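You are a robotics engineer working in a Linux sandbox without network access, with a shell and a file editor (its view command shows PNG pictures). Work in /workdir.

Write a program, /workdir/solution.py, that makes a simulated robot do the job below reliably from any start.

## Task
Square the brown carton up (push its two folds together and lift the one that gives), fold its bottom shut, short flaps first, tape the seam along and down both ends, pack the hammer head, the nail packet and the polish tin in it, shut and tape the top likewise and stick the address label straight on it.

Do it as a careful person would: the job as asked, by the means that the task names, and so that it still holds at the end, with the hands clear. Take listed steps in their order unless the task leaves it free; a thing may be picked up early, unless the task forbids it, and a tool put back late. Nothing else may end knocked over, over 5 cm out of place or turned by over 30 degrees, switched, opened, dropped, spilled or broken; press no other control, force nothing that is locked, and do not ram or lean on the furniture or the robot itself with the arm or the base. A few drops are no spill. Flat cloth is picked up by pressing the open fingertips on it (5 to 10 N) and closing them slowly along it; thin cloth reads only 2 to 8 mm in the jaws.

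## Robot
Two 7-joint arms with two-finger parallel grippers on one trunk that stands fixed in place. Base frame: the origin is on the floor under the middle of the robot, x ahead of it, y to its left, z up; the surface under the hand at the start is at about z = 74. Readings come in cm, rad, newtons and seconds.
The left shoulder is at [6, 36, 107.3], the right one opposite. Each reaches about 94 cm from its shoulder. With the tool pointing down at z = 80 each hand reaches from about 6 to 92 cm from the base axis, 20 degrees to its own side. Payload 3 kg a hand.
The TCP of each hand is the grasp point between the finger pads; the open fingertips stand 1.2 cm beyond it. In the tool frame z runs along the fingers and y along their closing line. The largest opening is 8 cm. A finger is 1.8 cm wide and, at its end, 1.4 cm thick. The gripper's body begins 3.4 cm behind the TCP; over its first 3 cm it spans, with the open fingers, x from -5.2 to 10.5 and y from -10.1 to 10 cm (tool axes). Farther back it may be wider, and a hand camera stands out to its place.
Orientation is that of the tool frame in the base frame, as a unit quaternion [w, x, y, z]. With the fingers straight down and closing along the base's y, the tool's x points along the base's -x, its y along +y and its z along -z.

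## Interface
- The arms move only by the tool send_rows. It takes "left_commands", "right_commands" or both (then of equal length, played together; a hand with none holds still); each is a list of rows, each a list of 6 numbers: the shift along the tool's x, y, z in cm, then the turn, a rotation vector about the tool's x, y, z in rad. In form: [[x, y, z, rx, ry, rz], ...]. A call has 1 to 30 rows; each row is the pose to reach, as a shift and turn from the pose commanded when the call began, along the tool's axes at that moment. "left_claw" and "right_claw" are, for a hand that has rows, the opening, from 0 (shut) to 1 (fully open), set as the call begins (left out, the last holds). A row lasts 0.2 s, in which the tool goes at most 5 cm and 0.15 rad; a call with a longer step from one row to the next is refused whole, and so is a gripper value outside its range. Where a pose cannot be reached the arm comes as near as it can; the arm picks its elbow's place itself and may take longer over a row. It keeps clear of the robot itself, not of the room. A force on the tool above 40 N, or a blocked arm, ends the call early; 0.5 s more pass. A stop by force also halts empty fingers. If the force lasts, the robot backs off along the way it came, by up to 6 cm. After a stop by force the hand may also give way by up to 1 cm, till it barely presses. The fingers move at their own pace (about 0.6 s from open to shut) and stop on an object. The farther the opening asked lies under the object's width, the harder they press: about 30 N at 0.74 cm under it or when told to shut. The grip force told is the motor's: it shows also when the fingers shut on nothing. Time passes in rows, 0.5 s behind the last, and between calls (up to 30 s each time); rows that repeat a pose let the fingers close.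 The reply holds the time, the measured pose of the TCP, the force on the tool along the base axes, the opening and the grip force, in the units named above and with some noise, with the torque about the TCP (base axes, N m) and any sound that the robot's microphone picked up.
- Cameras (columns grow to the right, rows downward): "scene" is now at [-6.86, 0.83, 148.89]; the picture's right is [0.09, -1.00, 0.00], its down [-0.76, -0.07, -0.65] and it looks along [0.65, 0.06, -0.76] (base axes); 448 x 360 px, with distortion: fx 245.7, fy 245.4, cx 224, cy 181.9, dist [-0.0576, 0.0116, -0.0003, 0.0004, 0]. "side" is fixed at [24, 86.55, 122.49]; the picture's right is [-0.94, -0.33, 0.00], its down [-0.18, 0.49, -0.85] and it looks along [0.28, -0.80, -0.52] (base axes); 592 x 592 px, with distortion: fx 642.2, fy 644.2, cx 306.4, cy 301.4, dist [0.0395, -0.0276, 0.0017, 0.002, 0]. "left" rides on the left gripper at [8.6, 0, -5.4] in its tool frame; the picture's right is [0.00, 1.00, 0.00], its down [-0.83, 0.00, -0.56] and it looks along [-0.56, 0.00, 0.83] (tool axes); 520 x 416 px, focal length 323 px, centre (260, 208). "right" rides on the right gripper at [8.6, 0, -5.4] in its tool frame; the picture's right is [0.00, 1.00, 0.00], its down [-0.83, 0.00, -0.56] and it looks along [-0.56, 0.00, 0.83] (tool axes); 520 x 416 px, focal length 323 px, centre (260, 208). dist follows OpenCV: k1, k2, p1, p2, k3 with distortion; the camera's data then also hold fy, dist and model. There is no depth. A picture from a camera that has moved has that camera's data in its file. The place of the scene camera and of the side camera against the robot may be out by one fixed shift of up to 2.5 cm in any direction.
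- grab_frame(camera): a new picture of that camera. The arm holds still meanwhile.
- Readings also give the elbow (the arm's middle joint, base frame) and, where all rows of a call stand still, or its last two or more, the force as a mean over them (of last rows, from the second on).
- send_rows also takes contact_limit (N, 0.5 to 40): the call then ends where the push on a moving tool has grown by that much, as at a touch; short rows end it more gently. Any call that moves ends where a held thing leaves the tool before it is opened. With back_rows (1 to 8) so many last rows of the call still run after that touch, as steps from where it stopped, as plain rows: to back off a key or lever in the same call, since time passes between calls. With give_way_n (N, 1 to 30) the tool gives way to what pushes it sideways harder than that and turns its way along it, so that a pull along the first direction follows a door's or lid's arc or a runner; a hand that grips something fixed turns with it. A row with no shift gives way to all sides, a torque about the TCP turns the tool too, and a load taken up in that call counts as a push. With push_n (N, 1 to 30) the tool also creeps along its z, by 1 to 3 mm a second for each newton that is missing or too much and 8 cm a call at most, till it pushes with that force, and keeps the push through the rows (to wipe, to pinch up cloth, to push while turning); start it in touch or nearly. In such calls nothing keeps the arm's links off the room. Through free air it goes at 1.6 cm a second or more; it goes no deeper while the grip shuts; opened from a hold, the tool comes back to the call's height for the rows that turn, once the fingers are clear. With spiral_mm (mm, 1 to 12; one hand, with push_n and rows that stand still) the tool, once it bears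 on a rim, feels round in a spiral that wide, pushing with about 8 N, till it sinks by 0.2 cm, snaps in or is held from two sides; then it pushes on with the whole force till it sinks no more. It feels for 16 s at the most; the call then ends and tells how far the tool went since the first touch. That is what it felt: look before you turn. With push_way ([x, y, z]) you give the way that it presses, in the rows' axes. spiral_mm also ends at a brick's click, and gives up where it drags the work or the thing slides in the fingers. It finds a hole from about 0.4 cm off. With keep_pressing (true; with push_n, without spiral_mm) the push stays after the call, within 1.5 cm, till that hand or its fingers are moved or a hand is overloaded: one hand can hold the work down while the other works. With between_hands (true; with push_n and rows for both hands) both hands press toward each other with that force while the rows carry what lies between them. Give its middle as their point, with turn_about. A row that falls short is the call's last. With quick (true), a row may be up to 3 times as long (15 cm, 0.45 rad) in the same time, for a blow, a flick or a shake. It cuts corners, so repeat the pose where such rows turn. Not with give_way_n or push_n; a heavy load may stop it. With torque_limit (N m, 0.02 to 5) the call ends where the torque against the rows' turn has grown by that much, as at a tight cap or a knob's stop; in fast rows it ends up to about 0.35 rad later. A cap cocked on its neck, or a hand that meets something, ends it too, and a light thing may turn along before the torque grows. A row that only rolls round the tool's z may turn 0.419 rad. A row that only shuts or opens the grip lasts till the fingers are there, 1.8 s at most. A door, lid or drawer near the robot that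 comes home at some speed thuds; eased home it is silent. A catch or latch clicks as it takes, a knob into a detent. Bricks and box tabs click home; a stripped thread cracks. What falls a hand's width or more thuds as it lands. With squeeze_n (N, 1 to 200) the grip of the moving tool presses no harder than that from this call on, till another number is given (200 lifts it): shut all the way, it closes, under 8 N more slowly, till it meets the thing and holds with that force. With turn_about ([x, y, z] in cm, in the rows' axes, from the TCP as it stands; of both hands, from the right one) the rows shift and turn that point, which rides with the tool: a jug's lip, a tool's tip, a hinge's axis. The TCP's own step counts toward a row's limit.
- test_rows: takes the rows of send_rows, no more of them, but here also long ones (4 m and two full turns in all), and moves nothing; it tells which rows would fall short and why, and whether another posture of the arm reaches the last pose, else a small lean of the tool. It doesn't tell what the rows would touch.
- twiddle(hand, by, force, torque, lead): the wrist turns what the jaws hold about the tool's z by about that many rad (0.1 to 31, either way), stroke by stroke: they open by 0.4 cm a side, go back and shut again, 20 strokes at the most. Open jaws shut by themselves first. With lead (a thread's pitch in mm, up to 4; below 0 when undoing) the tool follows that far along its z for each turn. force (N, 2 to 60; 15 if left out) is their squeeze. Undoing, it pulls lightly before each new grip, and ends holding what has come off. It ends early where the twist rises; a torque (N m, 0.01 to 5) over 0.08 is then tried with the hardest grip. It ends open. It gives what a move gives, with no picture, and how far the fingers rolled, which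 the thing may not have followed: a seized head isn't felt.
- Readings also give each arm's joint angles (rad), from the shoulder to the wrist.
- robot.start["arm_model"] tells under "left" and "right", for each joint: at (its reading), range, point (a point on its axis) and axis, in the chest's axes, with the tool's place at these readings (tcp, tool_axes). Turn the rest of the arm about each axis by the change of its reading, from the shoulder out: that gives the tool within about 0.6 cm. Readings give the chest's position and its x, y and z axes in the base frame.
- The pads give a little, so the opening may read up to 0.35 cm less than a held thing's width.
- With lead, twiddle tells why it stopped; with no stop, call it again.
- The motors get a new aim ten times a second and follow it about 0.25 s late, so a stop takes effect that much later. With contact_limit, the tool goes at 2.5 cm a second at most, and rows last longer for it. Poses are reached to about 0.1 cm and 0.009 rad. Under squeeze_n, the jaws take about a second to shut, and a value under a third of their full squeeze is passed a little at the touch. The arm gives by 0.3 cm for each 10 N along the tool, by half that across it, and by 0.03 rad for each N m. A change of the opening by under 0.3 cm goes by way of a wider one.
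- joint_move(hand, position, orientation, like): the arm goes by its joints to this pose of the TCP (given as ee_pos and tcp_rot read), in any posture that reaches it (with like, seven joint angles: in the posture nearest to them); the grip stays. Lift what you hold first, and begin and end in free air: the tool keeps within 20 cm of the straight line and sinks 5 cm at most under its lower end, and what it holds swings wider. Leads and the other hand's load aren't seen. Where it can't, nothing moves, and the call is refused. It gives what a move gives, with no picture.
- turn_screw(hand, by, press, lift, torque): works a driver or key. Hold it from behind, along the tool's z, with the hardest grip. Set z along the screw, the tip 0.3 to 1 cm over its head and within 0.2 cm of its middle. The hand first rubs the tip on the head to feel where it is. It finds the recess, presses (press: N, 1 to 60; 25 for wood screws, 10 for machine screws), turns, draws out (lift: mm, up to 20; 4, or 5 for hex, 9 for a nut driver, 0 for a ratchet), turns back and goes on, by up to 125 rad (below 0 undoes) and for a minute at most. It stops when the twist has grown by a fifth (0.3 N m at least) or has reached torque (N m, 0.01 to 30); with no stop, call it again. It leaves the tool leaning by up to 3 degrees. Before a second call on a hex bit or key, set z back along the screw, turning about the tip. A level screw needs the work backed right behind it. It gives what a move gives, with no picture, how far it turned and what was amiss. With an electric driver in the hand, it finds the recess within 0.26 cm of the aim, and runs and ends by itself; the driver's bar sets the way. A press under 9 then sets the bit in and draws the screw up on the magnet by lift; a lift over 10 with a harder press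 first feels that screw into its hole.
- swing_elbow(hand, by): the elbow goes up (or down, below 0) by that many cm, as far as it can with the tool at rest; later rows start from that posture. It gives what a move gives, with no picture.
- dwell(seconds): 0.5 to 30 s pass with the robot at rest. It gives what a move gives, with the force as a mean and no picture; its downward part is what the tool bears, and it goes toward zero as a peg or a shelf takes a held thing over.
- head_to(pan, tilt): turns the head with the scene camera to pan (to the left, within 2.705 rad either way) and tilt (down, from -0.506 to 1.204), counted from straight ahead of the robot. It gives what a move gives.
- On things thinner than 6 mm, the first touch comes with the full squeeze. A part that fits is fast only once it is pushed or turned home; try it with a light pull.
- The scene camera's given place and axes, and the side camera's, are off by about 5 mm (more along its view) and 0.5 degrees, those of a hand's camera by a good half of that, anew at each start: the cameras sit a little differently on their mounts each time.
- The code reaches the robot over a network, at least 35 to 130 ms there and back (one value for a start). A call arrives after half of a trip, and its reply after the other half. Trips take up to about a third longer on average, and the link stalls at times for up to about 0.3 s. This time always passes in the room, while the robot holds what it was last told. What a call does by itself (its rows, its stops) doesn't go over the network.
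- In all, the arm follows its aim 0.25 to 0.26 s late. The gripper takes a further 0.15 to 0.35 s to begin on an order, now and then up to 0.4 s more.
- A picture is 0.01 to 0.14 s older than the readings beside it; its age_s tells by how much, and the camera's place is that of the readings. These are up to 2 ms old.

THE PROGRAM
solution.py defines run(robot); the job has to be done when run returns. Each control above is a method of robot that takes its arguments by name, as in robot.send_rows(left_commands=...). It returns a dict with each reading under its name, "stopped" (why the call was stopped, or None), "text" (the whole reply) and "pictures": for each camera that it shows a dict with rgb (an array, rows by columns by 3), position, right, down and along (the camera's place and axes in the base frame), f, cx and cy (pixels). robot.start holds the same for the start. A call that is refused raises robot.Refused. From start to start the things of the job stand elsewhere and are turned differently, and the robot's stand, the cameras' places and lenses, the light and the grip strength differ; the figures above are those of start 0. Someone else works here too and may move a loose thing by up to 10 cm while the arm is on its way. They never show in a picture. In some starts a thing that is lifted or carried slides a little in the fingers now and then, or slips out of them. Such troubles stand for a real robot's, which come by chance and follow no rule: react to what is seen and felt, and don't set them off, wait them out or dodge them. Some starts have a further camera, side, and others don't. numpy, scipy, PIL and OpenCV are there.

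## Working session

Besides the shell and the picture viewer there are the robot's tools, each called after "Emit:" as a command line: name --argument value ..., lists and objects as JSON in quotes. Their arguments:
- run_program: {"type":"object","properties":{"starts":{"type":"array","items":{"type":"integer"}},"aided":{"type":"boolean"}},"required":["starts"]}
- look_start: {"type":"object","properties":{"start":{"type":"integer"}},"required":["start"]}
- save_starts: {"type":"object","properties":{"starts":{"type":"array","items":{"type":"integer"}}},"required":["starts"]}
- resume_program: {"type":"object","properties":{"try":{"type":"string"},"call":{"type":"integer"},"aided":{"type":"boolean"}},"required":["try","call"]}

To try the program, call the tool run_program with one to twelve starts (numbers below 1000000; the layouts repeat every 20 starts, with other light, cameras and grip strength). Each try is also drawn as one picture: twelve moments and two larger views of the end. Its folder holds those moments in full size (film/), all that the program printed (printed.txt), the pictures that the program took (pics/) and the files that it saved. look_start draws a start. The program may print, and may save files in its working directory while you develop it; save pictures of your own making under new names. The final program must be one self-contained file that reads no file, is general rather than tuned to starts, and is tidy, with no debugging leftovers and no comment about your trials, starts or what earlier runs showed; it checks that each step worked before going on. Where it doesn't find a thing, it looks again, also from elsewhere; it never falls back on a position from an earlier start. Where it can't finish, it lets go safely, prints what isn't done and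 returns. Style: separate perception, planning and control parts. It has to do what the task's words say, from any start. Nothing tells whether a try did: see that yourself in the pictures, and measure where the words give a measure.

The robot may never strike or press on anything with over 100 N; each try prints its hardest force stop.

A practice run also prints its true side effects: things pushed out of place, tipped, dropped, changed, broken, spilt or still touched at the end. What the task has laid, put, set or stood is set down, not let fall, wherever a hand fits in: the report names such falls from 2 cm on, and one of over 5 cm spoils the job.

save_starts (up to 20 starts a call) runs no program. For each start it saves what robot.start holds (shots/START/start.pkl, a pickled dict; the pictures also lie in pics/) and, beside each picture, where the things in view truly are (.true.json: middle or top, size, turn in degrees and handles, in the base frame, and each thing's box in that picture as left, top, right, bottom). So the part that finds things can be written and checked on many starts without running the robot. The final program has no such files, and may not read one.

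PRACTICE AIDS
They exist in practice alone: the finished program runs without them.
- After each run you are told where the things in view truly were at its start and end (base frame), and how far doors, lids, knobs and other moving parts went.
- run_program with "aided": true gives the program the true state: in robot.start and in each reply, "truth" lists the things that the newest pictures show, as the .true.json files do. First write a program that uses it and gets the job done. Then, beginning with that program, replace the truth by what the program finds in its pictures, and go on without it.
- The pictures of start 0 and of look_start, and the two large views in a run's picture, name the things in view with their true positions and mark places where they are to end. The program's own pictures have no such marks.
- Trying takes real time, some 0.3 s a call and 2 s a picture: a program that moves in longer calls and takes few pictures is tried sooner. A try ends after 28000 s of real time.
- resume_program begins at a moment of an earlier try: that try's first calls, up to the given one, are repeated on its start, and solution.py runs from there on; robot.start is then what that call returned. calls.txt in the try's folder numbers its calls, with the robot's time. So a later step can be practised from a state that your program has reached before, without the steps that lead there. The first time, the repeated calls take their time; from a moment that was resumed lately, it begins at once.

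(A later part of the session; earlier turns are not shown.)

```bash
cd /workdir; cat src/d_planning.py
```

```text
# ======================================================================================================
# Planning: poses in the carton's frame, unless a function says otherwise
# ======================================================================================================

LYING_PLACE, STANDING_PLACE = vec(0, -3, 0), vec(4, -3, 0)      # from where the carton lay flat
HEADROOM, CARRY_HEIGHT = 9.0, 15.0
# Viewpoints for both hands: x, y from the middle, z, heading, tilt.
SURVEY = ((42, 26, 46, 0, 0), (48, 22, 46, 0, 12), (44, 30, 42, 55, 36), (66, 28, 45, 105, 25))
SECOND_SURVEY = ((44, 46, 44, 10, 14), (62, 42, 46, 20, 22), (40, 21, 50, 25, 22))
PACKING = {HAMMER: (3.5, 2.7, 0), PACKET: (3.3, -2.0, 0), TIN: (-4.0, -0.5, 180)}   # x, y and yaw of the hand


def viewpoint(eye, heading, tilt):
    """Pose that puts the hand's camera at eye, looking toward a heading at a tilt from the vertical."""
    axes = rot(EZ, heading) @ rot(EY, CAMERA_TILT - tilt) @ upright()
    return np.asarray(eye, float) - axes @ CAMERA_AT, axes


def survey_poses(x, aside, z, heading, tilt):
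    return {hand: viewpoint((x, side * aside, z), -side * heading, tilt) for hand, side in SIDE.items()}


def lookout_frame(site):
    return Frame(np.maximum(site.origin, (47, -np.inf, 0)))


def lookout_poses():
    """Two views from opposite corners that show all four walls."""
    return {hand: viewpoint(eye, bearing(-eye), 42) for hand, eye in (('left', vec(-9, 24, 37)), ('right', vec(13, -24, 37)))}


def end_viewpoints(stance):
    """The left hand's view of the far end and the right hand's view of the near end."""
    eyes = {hand: vec(21 * side, 17 * side, stance.top + 19) for hand, side in SIDE.items()}
    return {hand: viewpoint(eyes[hand], bearing(END * SIDE[hand] * EX - eyes[hand]), tilt) for hand, tilt in (('left', 22), ('right', 36))}


def easiest_yaw(hand, pose):
    """The yaw at which the wrist is in the middle of its range, for a pose's place and tilt (base frame)."""
    return bearing(pose[0] - SHOULDER[hand]) - SIDE[hand] * np.interp(np.linalg.norm(tilt_and_yaw(pose[1])[0]), (20, 55), (43, -10))


def wrist_turn(hand, pose):
    return wrap(tilt_and_yaw(pose[1])[1] - easiest_yaw(hand, pose))


def travel_way(hand, start, goal, height):
    """Poses (base frame) up to a height, across with the wrist turning within its range, and down to the goal."""
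    ends = [vec(*pose[0][:2], max(pose[0][2], height)) for pose in (start, goal)]
    tilts = [tilt_and_yaw(pose[1])[0] for pose in (start, goal)]
    yaws = [easiest_yaw(hand, pose) + wrist_turn(hand, pose) for pose in (start, goal)]

    def blend(pair, share):
        return pair[0] + (pair[1] - pair[0]) * share

    return [(blend(ends, t), rot(blend(tilts, t), 1.0) @ upright(blend(yaws, t))) for t in (0, 1 / 3, 2 / 3, 1)] + [goal]


# ---- squaring up

OPENING = np.array([
    # wall angle, tilt of the lower wall, its shift, left lean, right lean, how far the fold lies up the right fingers, squeeze
    (7, 0, 0, 8, -4, 0.5, 0.72), (14, 0, 0, 8, -2, 0.6, 0.6), (24, 0, 0, 8, 0, 0.7, 0.28), (30, 0, 0, 8, 0, 0.75, 0.22), (32, 0, -7, 8, 0, 0.75, 0.2),
    (50, 0, -10, 25, 0, 0.75, 0.15), (65, 0, -10, 45, 0, 0.9, 0.1), (80, 0, -10, 48, 0, 2, 0.1),
    (100, 18, -10, 60, 0, 2, 0.1), (134, 38.4, -10, 73, 13, 2, 0.1)])
FOLD_GIVE = 0.042       # cm that each hand and fold give for a newton
EASING = np.array([OPENING[-1], (101, 16, -10, 65, 5, 2, 0), (85, 10, -10, 60, 0, 2, 0)])


def fold_grip(gap, lift=0.0):
    """Fingertips at the flat carton's two folds, a gap from each."""
    return {'left': tip_at((0, FLAT_HALF + gap, 0.42 + lift), lean(-EY, 8, True), TIP_HALF),
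            'right': tip_at((0, -FLAT_HALF - gap, 0.35 + lift), lean(EY, -4, False), -TIP_HALF)}


def opening_poses(angle, tilt, shift, left_lean, right_lean, lag, squeeze):
    rise = angle - tilt
    along, normal = vec(0, -cos(rise), sin(rise)), vec(0, sin(rise), cos(rise))
    lower_fold = vec(0, FLAT_HALF - LENGTH + shift, 0.38)
    left_fold, right_fold = lower_fold + LENGTH * vec(0, cos(tilt), sin(tilt)), lower_fold + WIDTH * along
    raised = 2 * TIP_HALF * sin(min(left_lean, 48)) - np.interp(angle, (7, 24), (0.22, 0.05))
    on_wall = max((raised - CARD * cos(rise)) / sin(rise), 0) * along + CARD * normal
    return {'left': tip_at(left_fold + vec(0, on_wall[1] - squeeze, raised), lean(-EY, left_lean, True), TIP_HALF),
            'right': tip_at(right_fold + vec(0, squeeze - CARD * sin(rise), 0), lean(EY, right_lean, False), -TIP_HALF, TIP_REACH - lag)}


def reopening_keys(angle, middle):
    """The keys for a carton that lies part open, with its middle at some y."""
    first = vec(*[np.interp(angle, OPENING[:, 0], column) for column in OPENING.T])
    first[2] = middle - WIDTH / 2 * (1 - cos(angle))
    return np.vstack([first, OPENING[OPENING[:, 0] > angle + 3]])


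def opening_way(keys):
    moments = []
    for first, second in zip(keys, keys[1:]):
        count = int(max(np.abs(second - first)[[0, 2, 3]] / (2, 1, 4))) + 1
        moments += [opening_poses(*key) for key in np.linspace(first, second, count + 1)[1:]]
    return together(*moments)


# ---- turning the carton over between the hands

def standing_grip(share, gap):
    """Fingertips on the short walls, from the carton's middle, at a share of the quarter turn that stands it up."""
    turn = rot(EY, 90 * share)
    return {hand: tip_at(turn @ vec(-1.8, side * (END + gap), 2.2), turn @ rot(EY, -43) @ lean(-side * EY, 58, True), TIP_HALF)
            for hand, side in SIDE.items()}


def overturning_grip(share, gap):
    """Fingertips on the long walls, from the carton's middle, at a share of the half turn; they roll on the walls to stay off the table."""
    turn, tilt = rot(EY, 180 * share), np.interp(share, (0, 0.2, 0.8, 1), (36, 72, 108, 128))
    edge = TIP_HALF * np.sign(tilt - 90)
    return {hand: tip_at(turn @ vec(0, side * (FLANK + gap), -1.3 - edge), turn @ lean(-side * EY, tilt, False), edge)
            for hand, side in SIDE.items()}


def held_at(frame, grip):
    return {hand: frame.pose(pose) for hand, pose in grip.items()}


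def flap_pinch(height):
    """The left hand astride the long flap on its side."""
    return vec(0, WIDTH / 2 + CARD / 2, BOTTOM_UP.long_hinge + height), upright()


# ---- folding flaps; reach is the contact's distance from the hinge

def on_flap(hinge, outward, angle, reach, axes, corners, face=1):
    """Pose in which the foremost of some fingertip corners (tool frame) touches a flap's outer (1) or inner (-1) face."""
    along, normal = flap_axes(outward, angle)
    corners = np.asarray(corners, float) @ axes.T
    depth = (CARD if face > 0 else 0) - face * (face * corners @ normal).min()
    return hinge + along * (reach - corners.mean(axis=0) @ along) + normal * depth, axes


TIP_EDGES = ((TIP_HALF, 0, TIP_REACH), (-TIP_HALF, 0, TIP_REACH))


def short_flap_poses(stance, angle, reach):
    """Each open hand folds a short flap with its inner finger: the bottom's with the seam across, the top's with it ahead."""
    poses = {}
    for hand, side in SIDE.items():
        outward, camera, tilt = (side * EX, side * EY, 5) if stance is UPRIGHT else (-side * EX, -EY, 15)
        axes = tool_axes(-outward * sin(tilt) - EZ * cos(tilt), camera)
        inner_tip = [(0, -np.sign(axes[:, 1] @ outward) * y, TIP_REACH) for y in (FULL_OPENING / 2, FULL_OPENING / 2 + FINGER)]
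        poses[hand] = on_flap(outward * LENGTH / 2 + EZ * stance.short_hinge, outward, angle, reach, axes, inner_tip)
    return poses


def long_hinge(stance, side, x=0.0):
    return vec(x, side * WIDTH / 2, stance.long_hinge)


def long_flap_poses(stance, angle, reach):
    """Both hands fold the long flaps near the far end, which leaves room for the left hand to straddle the seam."""
    return {hand: on_flap(long_hinge(stance, side, x), side * EY, angle, reach, lean(-side * EY, tilt, False), TIP_EDGES)
            for hand, side, x, tilt in (('left', 1, 2, 30), ('right', -1, 7.5, 45))}


def splaying_poses(angle, reach):
    tilt = np.interp(angle, (-120, -30), (10, 25))
    return {hand: on_flap(long_hinge(UPRIGHT, side), side * EY, angle, reach, lean(-side * EY, tilt, False), TIP_EDGES, -1)
            for hand, side in SIDE.items()}


def raising_poses(angle, reach):
    """The fingers wedge themselves under the spread flaps' edges and lean over as these rise."""
    tilt, upper_side = np.interp(angle, (-85, -40), (32, 55)), [(TIP_HALF, 0, TIP_REACH), (TIP_HALF, 0, TIP_REACH - 2)]
    return {hand: on_flap(long_hinge(UPRIGHT, side), side * EY, angle, reach, lean(-side * EY, tilt, True), upper_side)
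            for hand, side in SIDE.items()}


def holding_pose(height):
    """The open left hand reaches over its spread flap, with a finger on each short top flap."""
    return tip_at((0, 3.6, UPRIGHT.short_hinge + height), lean(-EY, 18, False), TIP_HALF)


STRADDLE_OPENING = 6.4


def straddling_pose(stance, angle, reach):
    """The left hand folds its flap with the outer finger, so that the other finger comes down across the seam."""
    return on_flap(long_hinge(stance, 1, -7), EY, angle, reach, lean(EX, 6, False), [(TIP_HALF, STRADDLE_OPENING / 2, TIP_REACH)])


def steadying_way(stance):
    """The left hand goes from astride the seam to a place on the lid beside the tape's way."""
    beside = tip_at((0, 5.6, stance.top), lean(-EY, 58, True), -TIP_HALF)
    astride = straddling_pose(stance, 90, 3.8)
    return [shifted(astride, by) for by in ((0, 0, 2), (0, 6, 2))] + [shifted(beside, by) for by in ((-6, 2, 2.5), (0, 0, 1.5), (0, 0, 0.4))]


# ---- taping

ROLLER_IN_HAND = upright().T @ (ROLLER - GUN_GRIP)
FAR_TILT, TOP_TILT, EDGE_TILT, NEAR_TILT = 3.0, -5.0, -48.0, -68.0
TAPE_PRESSURE, MOST_GIVE = 5.3, 1.8


def roller_give(tilt):
    """How far (cm per N) the roller gives to an end wall: the wrist twists under the gun's lever."""
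    return 0.03 + 0.12 * cos(tilt + 10) ** 2


def roller_pose(x, z, tilt, y=0.0):
    """Pose for the gun's roller at (x, y, z); at tilt 0 the gun hangs straight down, and above 0 its handle leans toward +x."""
    axes = rot(EY, tilt) @ tool_axes(EY, EZ)
    return vec(x, y, z) - axes @ ROLLER_IN_HAND, axes


def leg_end(stance):
    """Height at which the tape begins and ends; the two seams' legs do not meet."""
    return stance.top - 4.4


def taping_keys(stance):
    """The outline of the roller's way as (x, z, tilt, y): in from the right, down the far end, over the top, down the near end, out."""
    x, top, low = END + ROLLER_RADIUS, stance.top, leg_end(stance)
    return [(x + 1.2, top + 4, FAR_TILT, -12), (x + 1.2, top + 2, FAR_TILT), (x + 1.2, low, FAR_TILT), (x, top + 1, TOP_TILT), (5, top + 1, TOP_TILT),
            (-END, top + 1, EDGE_TILT), (-x - 0.8, top, NEAR_TILT), (-x, low, NEAR_TILT), (-x - 1, low, -35),
            (-x - 2.5, low, -35), (-x - 2.5, top + 3, -30), (4, top + 4, -20, -4)]


def cutting_pose(wall, z, tilt):
    """The gun tipped up on the near wall, with whichever of roller and blade is foremost on it."""
    return roller_pose(wall - max(ROLLER_RADIUS, 2.55 * cos(tilt) + 1.05 * sin(tilt)), z, tilt)


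# ---- labelling

LABEL_PLACE = vec(0, 3.7, UPRIGHT.top)
LABEL_PITCH, LABEL_ASIDE = 42.0, 1.2


def label_axes(pitch):
    """The left hand holding the label's end from behind and from the left, the label pointing along +x and down by a pitch."""
    return rot(EY, pitch) @ tool_axes(EX * cos(50) - EY * sin(50), -EY * cos(50) - EX * sin(50))


def label_scoop():
    """In the feeder's frame: the open fingers around the label's end, and the shut ones with that end bent up."""
    along, normal = rot(EY, LABEL_PITCH) @ EX, rot(EY, LABEL_PITCH) @ EZ
    held = vec(LABEL_ON_FEEDER - 1.5, LABEL_ASIDE, FEEDER_TOP) - 2.86 * along
    return (held - 1.2 * normal + 0.65 * along, label_axes(LABEL_PITCH)), (held, label_axes(LABEL_PITCH))


def label_laying_pose(behind, above):
    """The left hand, behind and above the place of the label's far end."""
    return LABEL_PLACE + vec(4.5 - behind, LABEL_ASIDE, above), label_axes(45)


def label_pinning_pose(height):
    return tip_at(LABEL_PLACE + vec(3.1, -1.2, height), lean(EY, 25, False), TIP_HALF)


# ---- keeping clear

AMPLE_ROOM = 2.5
DRAG_OPENING = 0.6


def cloud(parts, spacing=1.4):
    """Points that fill boxes whose sides run along the axes."""
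    return np.vstack([box(*[np.linspace(low, high, 2 + int((high - low) / spacing)) for low, high in zip(part.min(axis=0), part.max(axis=0))])
                      for part in parts])


def hand_points(pose, opening):
    return pose[0] + cloud(hand_boxes(opening)) @ pose[1].T


def thinned(points):
    return np.unique(np.round(points / 0.7), axis=0) * 0.7


class Obstacles:
    """Tells how far points keep from some parts."""

    def __init__(self, parts):
        self.faces = [np.unique(ConvexHull(part).equations.round(4), axis=0) for part in parts]

    def distances(self, points):
        nearest = np.full(points.shape[:-1], np.inf)
        for faces in self.faces:
            nearest = np.minimum(nearest, (points @ faces[:, :3].T + faces[:, 3]).max(axis=-1))
        return nearest

    def clearance(self, points):
        return self.distances(points).min()


def ease(arm, frames, way, obstacles):
    """For each frame, how easy a way given in it is for an arm's joints and its wrist: 1 is ample, below 0 it is impossible."""
    room, wrists = arm.rehearse(frames, way)
    gap = np.minimum(obstacles.distances(wrists), wrists[..., 2] - TABLE_HEIGHT).min(axis=0) - Arm.WRIST_RADIUS
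    return np.minimum(room / 0.25, gap / AMPLE_ROOM)


def inside_table(table, point):
    return cv2.pointPolygonTest(table, tuple(map(float, point[:2])), True)


class Work:
    """A part of the job, in its own frame: the hands' ways, the space that they and their loads pass, and where the carton stands."""

    def __init__(self, moves, loads, footprint):
        self.ways = [(hand, [lookout_poses()[hand], (vec(0, 18 * SIDE[hand], 28), upright()), shifted(way[0], 10 * EZ), *way])
                     for move in moves for hand, way in move.items()]
        points = np.vstack([hand_points(pose, 5) for move in moves for way in move.values() for pose in filled_in(way, 3.0, 0.2)] + loads)
        self.space = thinned(points[(points[:, 2] < 9.5) | (points[:, 0] > 10 + 0.5 * points[:, 2])])
        self.low_space = self.space[self.space[:, 2] < 7]
        self.footprint = footprint

    def room(self, frame, obstacles, table):
        support = min(inside_table(table, corner) for corner in frame.to_base(self.footprint))
        return min(obstacles.clearance(frame.to_base(self.space)), support + 1)

    def best_frame(self, arms, obstacles, table, yaws, cost):
        """Where the work has most room both on the table and in the joints, and that room (1 is ample); cost(frame) tells good places apart."""
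        frames = [Frame(vec(x, y, TABLE_HEIGHT), yaw) for x in range(36, 66, 3) for y in range(-6, 22, 3) for yaw in yaws]
        for refined in (False, True):
            room = np.minimum([self.room(frame, obstacles, table) / AMPLE_ROOM for frame in frames], 1)
            frames, room = zip(*[pair for pair in zip(frames, room) if pair[1] > room.max() - 1])
            reach = np.minimum(np.min([ease(arms[hand], frames, way, obstacles) for hand, way in self.ways], axis=0), 1.5)
            k = np.argmax(np.minimum(room, reach) + 0.2 * (room + reach) - [cost(frame) for frame in frames])
            if refined:
                return frames[k], min(room[k], reach[k])
            frames = [Frame(frames[k].origin + (x, y, 0), frames[k].yaw + turn) for x, y, turn in box(range(-2, 3), range(-2, 3), (-2.5, 0, 2.5))]


def squaring_work():
    """From the flat carton to its short bottom flaps."""
    lying, standing = Frame(LYING_PLACE + FLANK * EZ), Frame(STANDING_PLACE + BOTTOM_UP.middle * EZ)
    moves = [together(fold_grip(1.1), *[opening_poses(*key) for key in OPENING]),
             together(held_at(lying, standing_grip(0, 2)), held_at(standing, standing_grip(1, 1.5))),
             together(*[held_at(Frame(STANDING_PLACE, -90), short_flap_poses(BOTTOM_UP, *key)) for key in ((-15, 5.5), (90, 3.3), (165, 3.2))])]
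    tube = box((-TUBE_HALF, TUBE_HALF + STANDING_PLACE[0]), (-END - 3, END - 3), (0, 10))
    return Work(moves, [cloud(FLAT.parts), cloud([tube, tube * (0.8, 1, 0.5) + (0, -5, 2)])], box((-7, 11.5), (-17, 17), (0,)))


def seam_work():
    """From the long bottom flaps to the label."""
    moves, loads = [], []
    gun = (cloud(GUN.bulk) - GUN_GRIP) @ upright()
    for stance in (BOTTOM_UP, UPRIGHT):
        folding = together(*[long_flap_poses(stance, *key) for key in ((-45, 6), (93, 4))])
        taping = [roller_pose(*key) for key in taping_keys(stance)]
        folding['left'] += [long_flap_poses(stance, -10, 8)['left'], straddling_pose(stance, -10, 8), *steadying_way(stance)]
        moves += [folding, {'right': taping}]
        loads += [position + gun @ axes.T for position, axes in taping]
    moves += [together(*[held_at(Frame(height * EZ), overturning_grip(*key)) for height, *key in (
                  (BOTTOM_UP.middle, 0, 1.5), (17.5, 0, 0), (17.5, 0.2, 0), (17, 0.5, 0), (16, 0.8, 0), (15, 1, 0), (UPRIGHT.middle, 1, 1))]),
              together(*[splaying_poses(*key) for key in ((10, 6), (-50, 4.2), (-110, 4.2), (-155, 4.2))]),
              together(*[raising_poses(*key) for key in ((SPREAD[0], 8), (SPREAD[0], 6.4), (-50, 6), (10, 5.5))]),
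              together(*[short_flap_poses(UPRIGHT, *key) for key in ((-15, 5.5), (30, 4.5), (90, 3.3), (140, 3.2))]),
              {'left': [label_laying_pose(5.9, 8), label_laying_pose(7.8, 3.5)]}]
    loads += [cloud([box((-END, END), (-FLANK - 3, FLANK + 3), (0, 3)), box((-END, END), (-FLANK - FLAP, FLANK + FLAP), (5, 9))])]
    return Work(moves, loads, box((-END, END), (-FLANK, FLANK), (0,)))


def plan_slide(start, goal, fixed, loose, table):
    """Frames that take the flat carton to a goal: straight, or by way of a place with room to turn it."""
    outline = cloud([box((-TUBE_HALF, TUBE_HALF), (y,), (1,)) for y in (-FLAT_HALF, FLAT_HALF)]
                    + [box((x,), (-FLAT_HALF, FLAT_HALF), (1,)) for x in (-TUBE_HALF, TUBE_HALF)])
    hindrances = ((10, Obstacles(fixed)), (1, Obstacles(loose)))

    def frames(stops):
        return [first.toward(second, share) for first, second in zip(stops, stops[1:])
                for share in np.linspace(0, 1, 2 + int(first.gap(second) + abs(second.yaw - first.yaw) / 3))[1:]]

    def cost(way):
        return sum(0.05 + max(0, 6 - inside_table(table, frame.origin)) ** 2
                   + sum(weight * max(0, 2 - obstacles.clearance(frame.to_base(outline))) ** 2 for weight, obstacles in hindrances) for frame in way)

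    turning_places = [goal.origin + (x, y, 0) for x in range(-6, 9, 2) for y in range(-8, 9, 2)]
    way = min([frames([start, goal])] + [frames([start, Frame(place, start.yaw), Frame(place, goal.yaw), goal]) for place in turning_places], key=cost)
    return way, np.vstack([frame.to_base(cloud(FLAT.parts, 2.0)) for frame in way])


def sliding_poses(turn, height):
    """Both hands on the flat carton, placed so that they keep side by side while it turns."""
    line = BASE.moved(turn=turn / 2)
    return {hand: line.pose(tip_at((0, side * 9, height), upright(-side * 90))) for hand, side in SIDE.items()}


def grasp_width(thing):
    return GUN_HANDLE if thing is GUN else thing.size[1]


def grasp_opening(thing):
    return min(grasp_width(thing) + 2.4, FULL_OPENING)


def plan_grasps(thing, places, obstacles, arms, spare=0.0):
    """For each place of a thing, the hand and its pose (base frame) for lifting it there with room to spare (cm), or None."""
    turns, pose = range(0, 360, 30 if thing is TIN else 180), (vec(0, 0, thing.size[2] - 0.4), upright())
    if thing is GUN:
        turns, pose, arms = (0,), (GUN_GRIP, upright()), {'right': arms['right']}
    frames, points = [place.moved(turn=turn) for place in places for turn in turns], hand_points(pose, grasp_opening(thing))
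    room = np.array([obstacles.clearance(frame.to_base(points)) for frame in frames])
    options = [[] for _ in places]
    for hand, arm in arms.items():
        reach = ease(arm, frames, [shifted(pose, 16 * EZ), pose], obstacles)
        for k in np.flatnonzero((room > 0.5 + spare) & (reach > 0.35 + 0.3 * spare)):
            merit = min(room[k], 1.5) + 0.5 * min(reach[k], 2) + 0.01 * SIDE[hand] * frames[k].origin[1]
            options[k // len(turns)].append((merit, hand, frames[k].pose(pose)))
    return [max(found, key=lambda option: option[0])[1:] if found else None for found in options]


def dragging_holds(thing, top, obstacles, arms):
    """Hands and poses (base frame) with the fingertips on a thing's top (a frame), the upright and easy ones first."""
    turns, leans, holds = range(0, 360, 30), (0, 16, 30), []
    if thing is GUN:
        turns, leans, arms = (0,), (0,), {'right': arms['right']}
    frames = [top.moved(turn=turn) for turn in turns]
    for hand, degrees in itertools.product(arms, leans):
        pose = tip_at((0, 0, 0), lean(EX, degrees, True), -TIP_HALF * (degrees > 0))
        reach = ease(arms[hand], frames, [shifted(pose, 14 * EZ), pose], obstacles)
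        holds += [(degrees / 30 - min(easy, 2), hand, frame.pose(pose)) for frame, easy in zip(frames, reach) if easy > 0.35]
    return [hold[1:] for hold in sorted(holds, key=lambda hold: hold[0])]


def plan_drag(thing, place, obstacles, table, arms, good):
    """The hand, its pose (base frame) and the shortest shift that drags a thing to a place that good(places) accepts, or None."""
    def room(points, shift):
        return min(obstacles.clearance(points + step) for step in np.linspace(0, 1, 2 + int(np.linalg.norm(shift) / 2))[:, None] * shift)

    body, top = place.to_base(cloud(thing.bulk)), place.moved((0, 0, np.vstack(thing.bulk)[:, 2].max()))
    needed, holds = min(obstacles.clearance(body), 1.0) - 0.05, dragging_holds(thing, top, obstacles, arms)
    shifts = [distance * vec(cos(heading), sin(heading), 0) for distance in range(3, 27, 2) for heading in range(0, 360, 15)]
    shifts = [shift for shift in shifts if inside_table(table, place.origin + shift) > 5 and room(body, shift) > needed]
    for shift in itertools.compress(shifts, shifts and good([Frame(place.origin + shift, place.yaw) for shift in shifts])):
        for hand, pose in holds:
            if room(hand_points(pose, DRAG_OPENING), shift) > 0.7 and ease(arms[hand], [BASE], [pose, shifted(pose, shift)], obstacles)[0] > 0.35:
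                return hand, pose, shift
    return None
```

```bash
cd /workdir; cat src/e_control.py; cat src/dev.py
```

```text
# ======================================================================================================
# Control
# ======================================================================================================

class Trouble(Exception):
    """A step did not go as planned."""


class Short(Trouble):
    """An arm could not reach a pose."""


class Hands:
    """Moves the two hands along lists of poses and keeps track of what they were last told."""

    ROWS_PER_CALL = 30
    STIFFNESS = 33.0        # N for each cm that a hand gives
    TWIST = 0.03            # rad that it gives for each N m

    def __init__(self, robot):
        self.robot = robot
        self.reading = robot.start
        self.aim = {hand: self.pose(hand) for hand in SIDE}

    def pose(self, hand):
        w, x, y, z = self.reading[hand + '_tcp_rot']
        return vec(*self.reading[hand + '_ee_pos']), Rotation.from_quat([x, y, z, w]).as_matrix()

    def force(self, hand):
        return vec(*self.reading[hand + '_ft_force'])

    def load(self, *hands):
        return max(np.linalg.norm(self.force(hand)) for hand in hands)

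    def width(self, hand):
        return self.reading[hand + '_grip_width']

    def heard(self, sound):
        return any(sound in line for line in self.reading['text'].splitlines() if line.startswith('heard'))

    def view(self, hand):
        return View.of(hand, self.robot.grab_frame(camera=hand)['pictures'][hand])

    def wait(self, seconds):
        self._order('dwell', seconds=seconds)

    def unloaded_pose(self, hand):
        """The measured pose less what the hand gives under its load."""
        position, axes = self.pose(hand)
        if self.load(hand) < 2.5:
            return position, axes
        twist = Rotation.from_rotvec(-self.TWIST * vec(*self.reading[hand + '_ft_torque'])).as_matrix()
        return position - self.force(hand) / self.STIFFNESS, twist @ axes

    def move(self, frame=BASE, step=4.5, swing=0.14, hold=1, opening=None, limits=None, **ways):
        """Move hands together through their poses (left=[...], right=[...]), given in a frame.

        step (cm) and swing (rad) bound a row, hold rows end the move, opening (cm) is set as it begins and limits go
        to send_rows. Returns whether a contact limit ended the move; any other stop raises Trouble.
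        """
        limits, corrected = limits or {}, False
        ways = {hand: [frame.pose(pose) for pose in way] for hand, way in ways.items()}
        claws = {} if opening is None else {hand + '_claw': float(np.clip(opening / FULL_OPENING, 0, 1)) for hand in ways}
        while True:
            paths = self._paths(ways, step, swing, hold)
            part = {hand: path[:self.ROWS_PER_CALL] for hand, path in paths.items()}
            self._order('send_rows', **{hand + '_commands': self._rows(hand, poses) for hand, poses in part.items()}, **claws, **limits)
            stopped = self.reading['stopped']
            strayed = [hand for hand, poses in part.items() if not self._arrive(hand, poses[-1], limits.get('push_way'))]
            if stopped and 'contact_limit' in limits and 'as much as was asked' in self.reading['text']:
                return True
            if stopped:
                raise Trouble(f'a move was stopped ({stopped})')
            if strayed and (limits or corrected):
                raise Short('an arm fell short')
            if not strayed and len(paths[next(iter(paths))]) <= self.ROWS_PER_CALL:
                return False
            ways, corrected = {hand: path[self.ROWS_PER_CALL:] or path[-1:] for hand, path in paths.items()}, bool(strayed)

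    def go(self, hand, *poses, **options):
        return self.move(**options, **{hand: poses})

    def shift(self, hand, *offsets, frame=BASE, **options):
        """Move one hand by offsets from its aim, along a frame's axes."""
        return self.go(hand, *[shifted(self.aim[hand], frame.axes @ offset) for offset in offsets], **options)

    def travel(self, height, frame=BASE, opening=None, hold=1, **goals):
        """Bring hands to their goals by way of a height (base frame). Arms that get stuck up there go on by their joints."""
        ways = {hand: travel_way(hand, self.aim[hand], frame.pose(goal), height) for hand, goal in goals.items()}
        try:
            self.move(opening=opening, hold=hold, **ways)
        except Short:
            if min(self.aim[hand][0][2] for hand in ways) < height - 4:
                raise
            for hand, way in ways.items():
                self.go_by_joints(hand, way[-2])
            self.move(hold=hold, **{hand: way[-2:] for hand, way in ways.items()})

    def grip(self, hand, opening, rows=5):
        self.go(hand, opening=opening, hold=rows)

    def touch(self, hand, pose, force, frame=BASE, step=0.4):
        """Move toward a pose until the hand meets something; returns whether it did."""
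        return self.go(hand, pose, frame=frame, step=step, limits={'contact_limit': force})

    def push(self, force, way=-EZ, frame=BASE, keep=False, hold=5, step=0.6, swing=0.05, **ways):
        """Go through poses, or stand, while pressing with a force; way is along the frame's axes."""
        limits = {'push_n': force, 'push_way': (self.aim[next(iter(ways))][1].T @ frame.axes @ way).tolist()}
        self.move(frame, step, swing, hold, limits={**limits, 'keep_pressing': True} if keep else limits, **ways)

    def go_by_joints(self, hand, pose):
        """Take an arm through free air to a pose in an easy posture, if it can get there."""
        x, y, z, w = Rotation.from_matrix(pose[1]).as_quat().tolist()
        with contextlib.suppress(Trouble):
            self._order('joint_move', hand=hand, position=pose[0].tolist(), orientation=[w, x, y, z], like=Arm.EASY.tolist())
        self.aim[hand] = self.pose(hand)

    def unwind(self, hand):
        """Bring an arm that stands in free air back to an easy posture if it has wound itself up."""
        if np.abs(vec(*self.reading[hand + '_joint angles'])[[2, 4]]).max() > 0.5:
            self.go_by_joints(hand, self.aim[hand])

    def _order(self, control, **arguments):
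        try:
            self.reading = getattr(self.robot, control)(**arguments)
        except self.robot.Refused as refusal:
            raise Trouble(f'a move was refused ({refusal})') from refusal

    def _paths(self, ways, step, swing, hold):
        paths = {hand: [] for hand in ways}
        last = {hand: self.aim[hand] for hand in ways}
        for k in range(max(len(way) for way in ways.values())):
            goal = {hand: way[k] if k < len(way) else last[hand] for hand, way in ways.items()}
            count = max(steps_needed(last[hand], goal[hand], step, swing) for hand in ways)
            for hand in ways:
                paths[hand] += [between(last[hand], goal[hand], share) for share in np.linspace(0, 1, count + 1)[1:]]
            last = goal
        return {hand: path + [last[hand]] * hold for hand, path in paths.items()}

    def _rows(self, hand, poses):
        position, axes = self.aim[hand]
        return [(axes.T @ (p - position)).tolist() + rotation_between(axes, r).tolist() for p, r in poses]

    def _arrive(self, hand, goal, push_way):
        """Bring the aim up to date after a call, so that it does not drift; returns whether the hand came to its goal."""
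        position, axes = self.unloaded_pose(hand)
        if push_way is not None:
            way = self.aim[hand][1] @ push_way
            goal = shifted(goal, way * (way @ (position - goal[0])))
        load = self.load(hand)
        arrived = (np.linalg.norm(position - goal[0]) < 0.9 + 0.03 * load
                   and np.linalg.norm(rotation_between(axes, goal[1])) < 0.06 + 0.003 * load)
        trust = 1.0 if self.reading['stopped'] or not arrived else 0.4 * (load < 2.5)
        self.aim[hand] = between(goal, (position, axes), trust)
        return arrived


# ---------------- dev harness (not part of the final file) ----------------
import pickle, base64, time, traceback, zlib
np.set_printoptions(precision=1, suppress=True, linewidth=200)
RANGE = np.array([[-2.9, -1.76, -2.9, 0.07, -2.9, -0.6, -3.6], [2.9, 1.76, 2.9, 3.07, 2.9, 3.1, 2.1]])
THINGS = {t.name: t for t in (HAMMER, PACKET, TIN, GUN, FEEDER, LABEL, LEAFLET, FLAT)}
def fs(f): return 'None' if f is None else '(%.1f,%.1f,%.1f)' % (*f.origin[:2], f.yaw)
class Tap:
    def __init__(s, robot, calls=0):
        s.r = robot; s.start = dict(robot.start); s.start.setdefault('pictures', {}); s.start.setdefault('arm_model', ARM_MODEL); s.Refused = robot.Refused; s.calls = calls; s.stage = '-'; s.f = open('log.txt', 'w')
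        s.truth = {}; s.shots = []; s.now = {}; s.job = None
    def log(s, *a): print(*a, file=s.f, flush=True)
    def __getattr__(s, name):
        fn = getattr(s.r, name)
        def call(**k):
            s.calls += 1
            try: rep = fn(**k)
            except Exception as e: s.log(s.calls, s.stage, name, 'REFUSED', e); raise
            if name == 'grab_frame':
                T = rep.get('truth') or []; T = T['things'] if isinstance(T, dict) else T
                s.now = {t['name']: t for t in T}; s.truth.update(s.now)
                s.shots.append(dict(call=s.calls, stage=s.stage, truth=s.now, state=pack_state(s.job))); pickle.dump(s.shots, open('shots.pkl', 'wb'))
                s.log(s.calls, s.stage, 'picture', k['camera']); return rep
            if 'left_ee_pos' not in rep: return rep
            notes = [l[:150] for l in rep['text'].split('\n') if not l.startswith(('time_s', 'left_', 'right_', 'chest', 'head pan', 'stops so far')) and 'joints allow' not in l]
            o = ''; K = s.job.carton.frame if s.job.carton else Frame(vec(0, 0, 74))
            for h in SIDE:
                if name == 'send_rows' and h + '_commands' not in k and np.linalg.norm(rep[h + '_ft_force']) < 2.5: continue
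                q = np.array(rep[h + '_joint angles']); m = np.minimum(q - RANGE[0], RANGE[1] - q)
                o += ' %s%s F%s T%.2f w%.2f%s' % (h[0].upper(), K.to_local(rep[h + '_ee_pos']), K.axes.T @ rep[h + '_ft_force'], np.linalg.norm(rep[h + '_ft_torque']), rep[h + '_grip_width'], ' LIM%s' % q if m.min() < 0.12 else '')
            s.log(s.calls, s.stage, name[:4], ''.join(x[0] for x in ('push_n', 'contact_limit') if x in k), o.replace('[ ', '[').replace('  ', ' '), rep['stopped'] or '', notes or '')
            return rep
        return call
    def angles(s):
        return ' '.join(sorted('%s=%.0f' % (''.join(w[0] for w in n.split()[2:]), t['now']) for n, t in s.truth.items() if 'now' in t))
    def true_carton(s):
        T = s.now
        for p, q in (('brown carton', 'brown carton back wall'), ('brown carton left wall', 'brown carton right wall')):
            if p in T and q in T:
                a, b = vec(*T[p]['centre']), vec(*T[q]['centre']); return '(%.1f,%.1f,%.1f)' % (*((a + b) / 2)[:2], wrap(bearing(a - b) + (90 if p == 'brown carton' else 0) + 45, 180) - 45)
def pack_state(j):
    f = lambda F: F and (F.origin.tolist(), float(F.yaw))
    if j.cameras is None: return None
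    return dict(mounts={h: m.tolist() for h, m in j.cameras.mounts.items()}, colour={h: m.tolist() for h, m in j.cameras.table_colour.items()}, table=None if j.table is None else j.table.tolist(), site=f(j.site),
                places={t.name: f(F) for t, F in j.places.items()}, carton=j.carton and (f(j.carton.frame), [float(b) for b in j.carton.bends], j.carton.stance and j.carton.stance.middle))
def unpack_state(j, S):
    f = lambda F: F and Frame(vec(*F[0]), F[1])
    j.cameras = Cameras.__new__(Cameras); j.cameras.mounts = {h: vec(*m) for h, m in S['mounts'].items()}; j.cameras.table_colour = {h: np.float32(m) for h, m in S['colour'].items()}
    j.table = S['table'] and np.float32(S['table']); j.site = f(S['site']); j.places = {THINGS[n]: f(F) for n, F in S['places'].items()}
    c = S['carton']; j.carton = c and Carton(f(c[0]), tuple(c[1]), {None: None, BOTTOM_UP.middle: BOTTOM_UP, UPRIGHT.middle: UPRIGHT}[c[2]])
class DevHands(Hands):
    def move(s, *a, **k):
        s.ROWS_PER_CALL = FILM[1] if s.robot.stage in FILM[0] and 'limits' not in k else 30
        return super().move(*a, **k)
    def _rows(s, hand, poses):
        if s.ROWS_PER_CALL < 30 and s.robot.calls != getattr(s, 'filmed', 0): s.robot.grab_frame(camera=FILM[2]); s.filmed = s.robot.calls
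        return super()._rows(hand, poses)
    def _paths(s, ways, *a):
        paths = super()._paths(ways, *a); n = len(next(iter(paths.values()))); worst = 99; room = 99
        fixed = Obstacles([p for t, F in s.job.places.items() if t in (LEAFLET, FEEDER) for p in F.place(t.bulk)])
        for k in sorted(set(range(0, n, 3)) | {n - 1}):
            P = {h: paths[h][k] if h in paths else s.aim[h] for h in SIDE}
            if np.linalg.norm(P['left'][0] - P['right'][0]) < 40:
                worst = min(worst, Obstacles([P['left'][0] + b @ P['left'][1].T for b in hand_boxes(s.width('left'))]).clearance(hand_points(P['right'], s.width('right'))))
            for h in paths: room = min(room, fixed.clearance(hand_points(P[h], s.width(h))))
        if worst < 3 or room < 1.5: s.robot.log('      near: hands %.1f fixed %.1f' % (worst, room))
        return paths
class DevJob(Job):
    def note(s, *a): s.tap.log('   NOTE', *a); print(*a)
    def find(s, thing, views, reach=None):
        r = super().find(thing, views, reach); T = [t for n, t in s.tap.truth.items() if n.endswith(thing.name)]
        s.tap.log('   found', thing.name, fs(r), [(t['centre'][:2], t['yaw'], t.get('tilt')) for t in T] if thing is not FLAT else ''); return r
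    def persist(s, name, step, recover):
        def logged(f):
            def g():
                try: return f()
                except Trouble as trouble:
                    s.tap.log('   TROUBLE', str(trouble)[:200], [f.name for f in traceback.extract_tb(trouble.__traceback__)][1:]); print('call', s.tap.calls, end=' '); s.troubles += 1
                    if s.troubles >= TRIES: print(name, str(trouble)[:200]); raise StopIteration
                    raise
            return g
        return super().persist(name, logged(step), logged(recover))
    troubles = 0
    def look_at_carton(s, *a):
        try: return super().look_at_carton(*a)
        finally: s.tap.log('   carton', s.carton and fs(s.carton.frame), s.carton and np.round(s.carton.bends), 'true', s.tap.true_carton(), s.tap.angles())
def run(robot):
    tap = Tap(robot, RESUME['call'] if RESUME else 0); job = tap.job = DevJob(tap); job.tap = tap; states = {}; job.hands = DevHands(tap); job.hands.job = job
    if RESUME: unpack_state(job, RESUME['state'])
    steps = job.steps(); steps.insert(1, ('-', lambda: None))
    for k, (name, step) in enumerate(steps):
        if k < (RESUME['step'] if RESUME else 0) or k > LAST: continue
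        tap.stage = 's%d' % k; tap.log('==', k, name, 'site', fs(job.site)); states[k] = dict(step=k, call=tap.calls, state=pack_state(job)); pickle.dump(states, open('states.pkl', 'wb'))
        try: job.persist(name, step, job.recover)
        except (StopIteration, Trouble): return
    states[k + 1] = dict(step=k + 1, call=tap.calls, state=pack_state(job)); pickle.dump(states, open('states.pkl', 'wb')); print('done', tap.calls)
```

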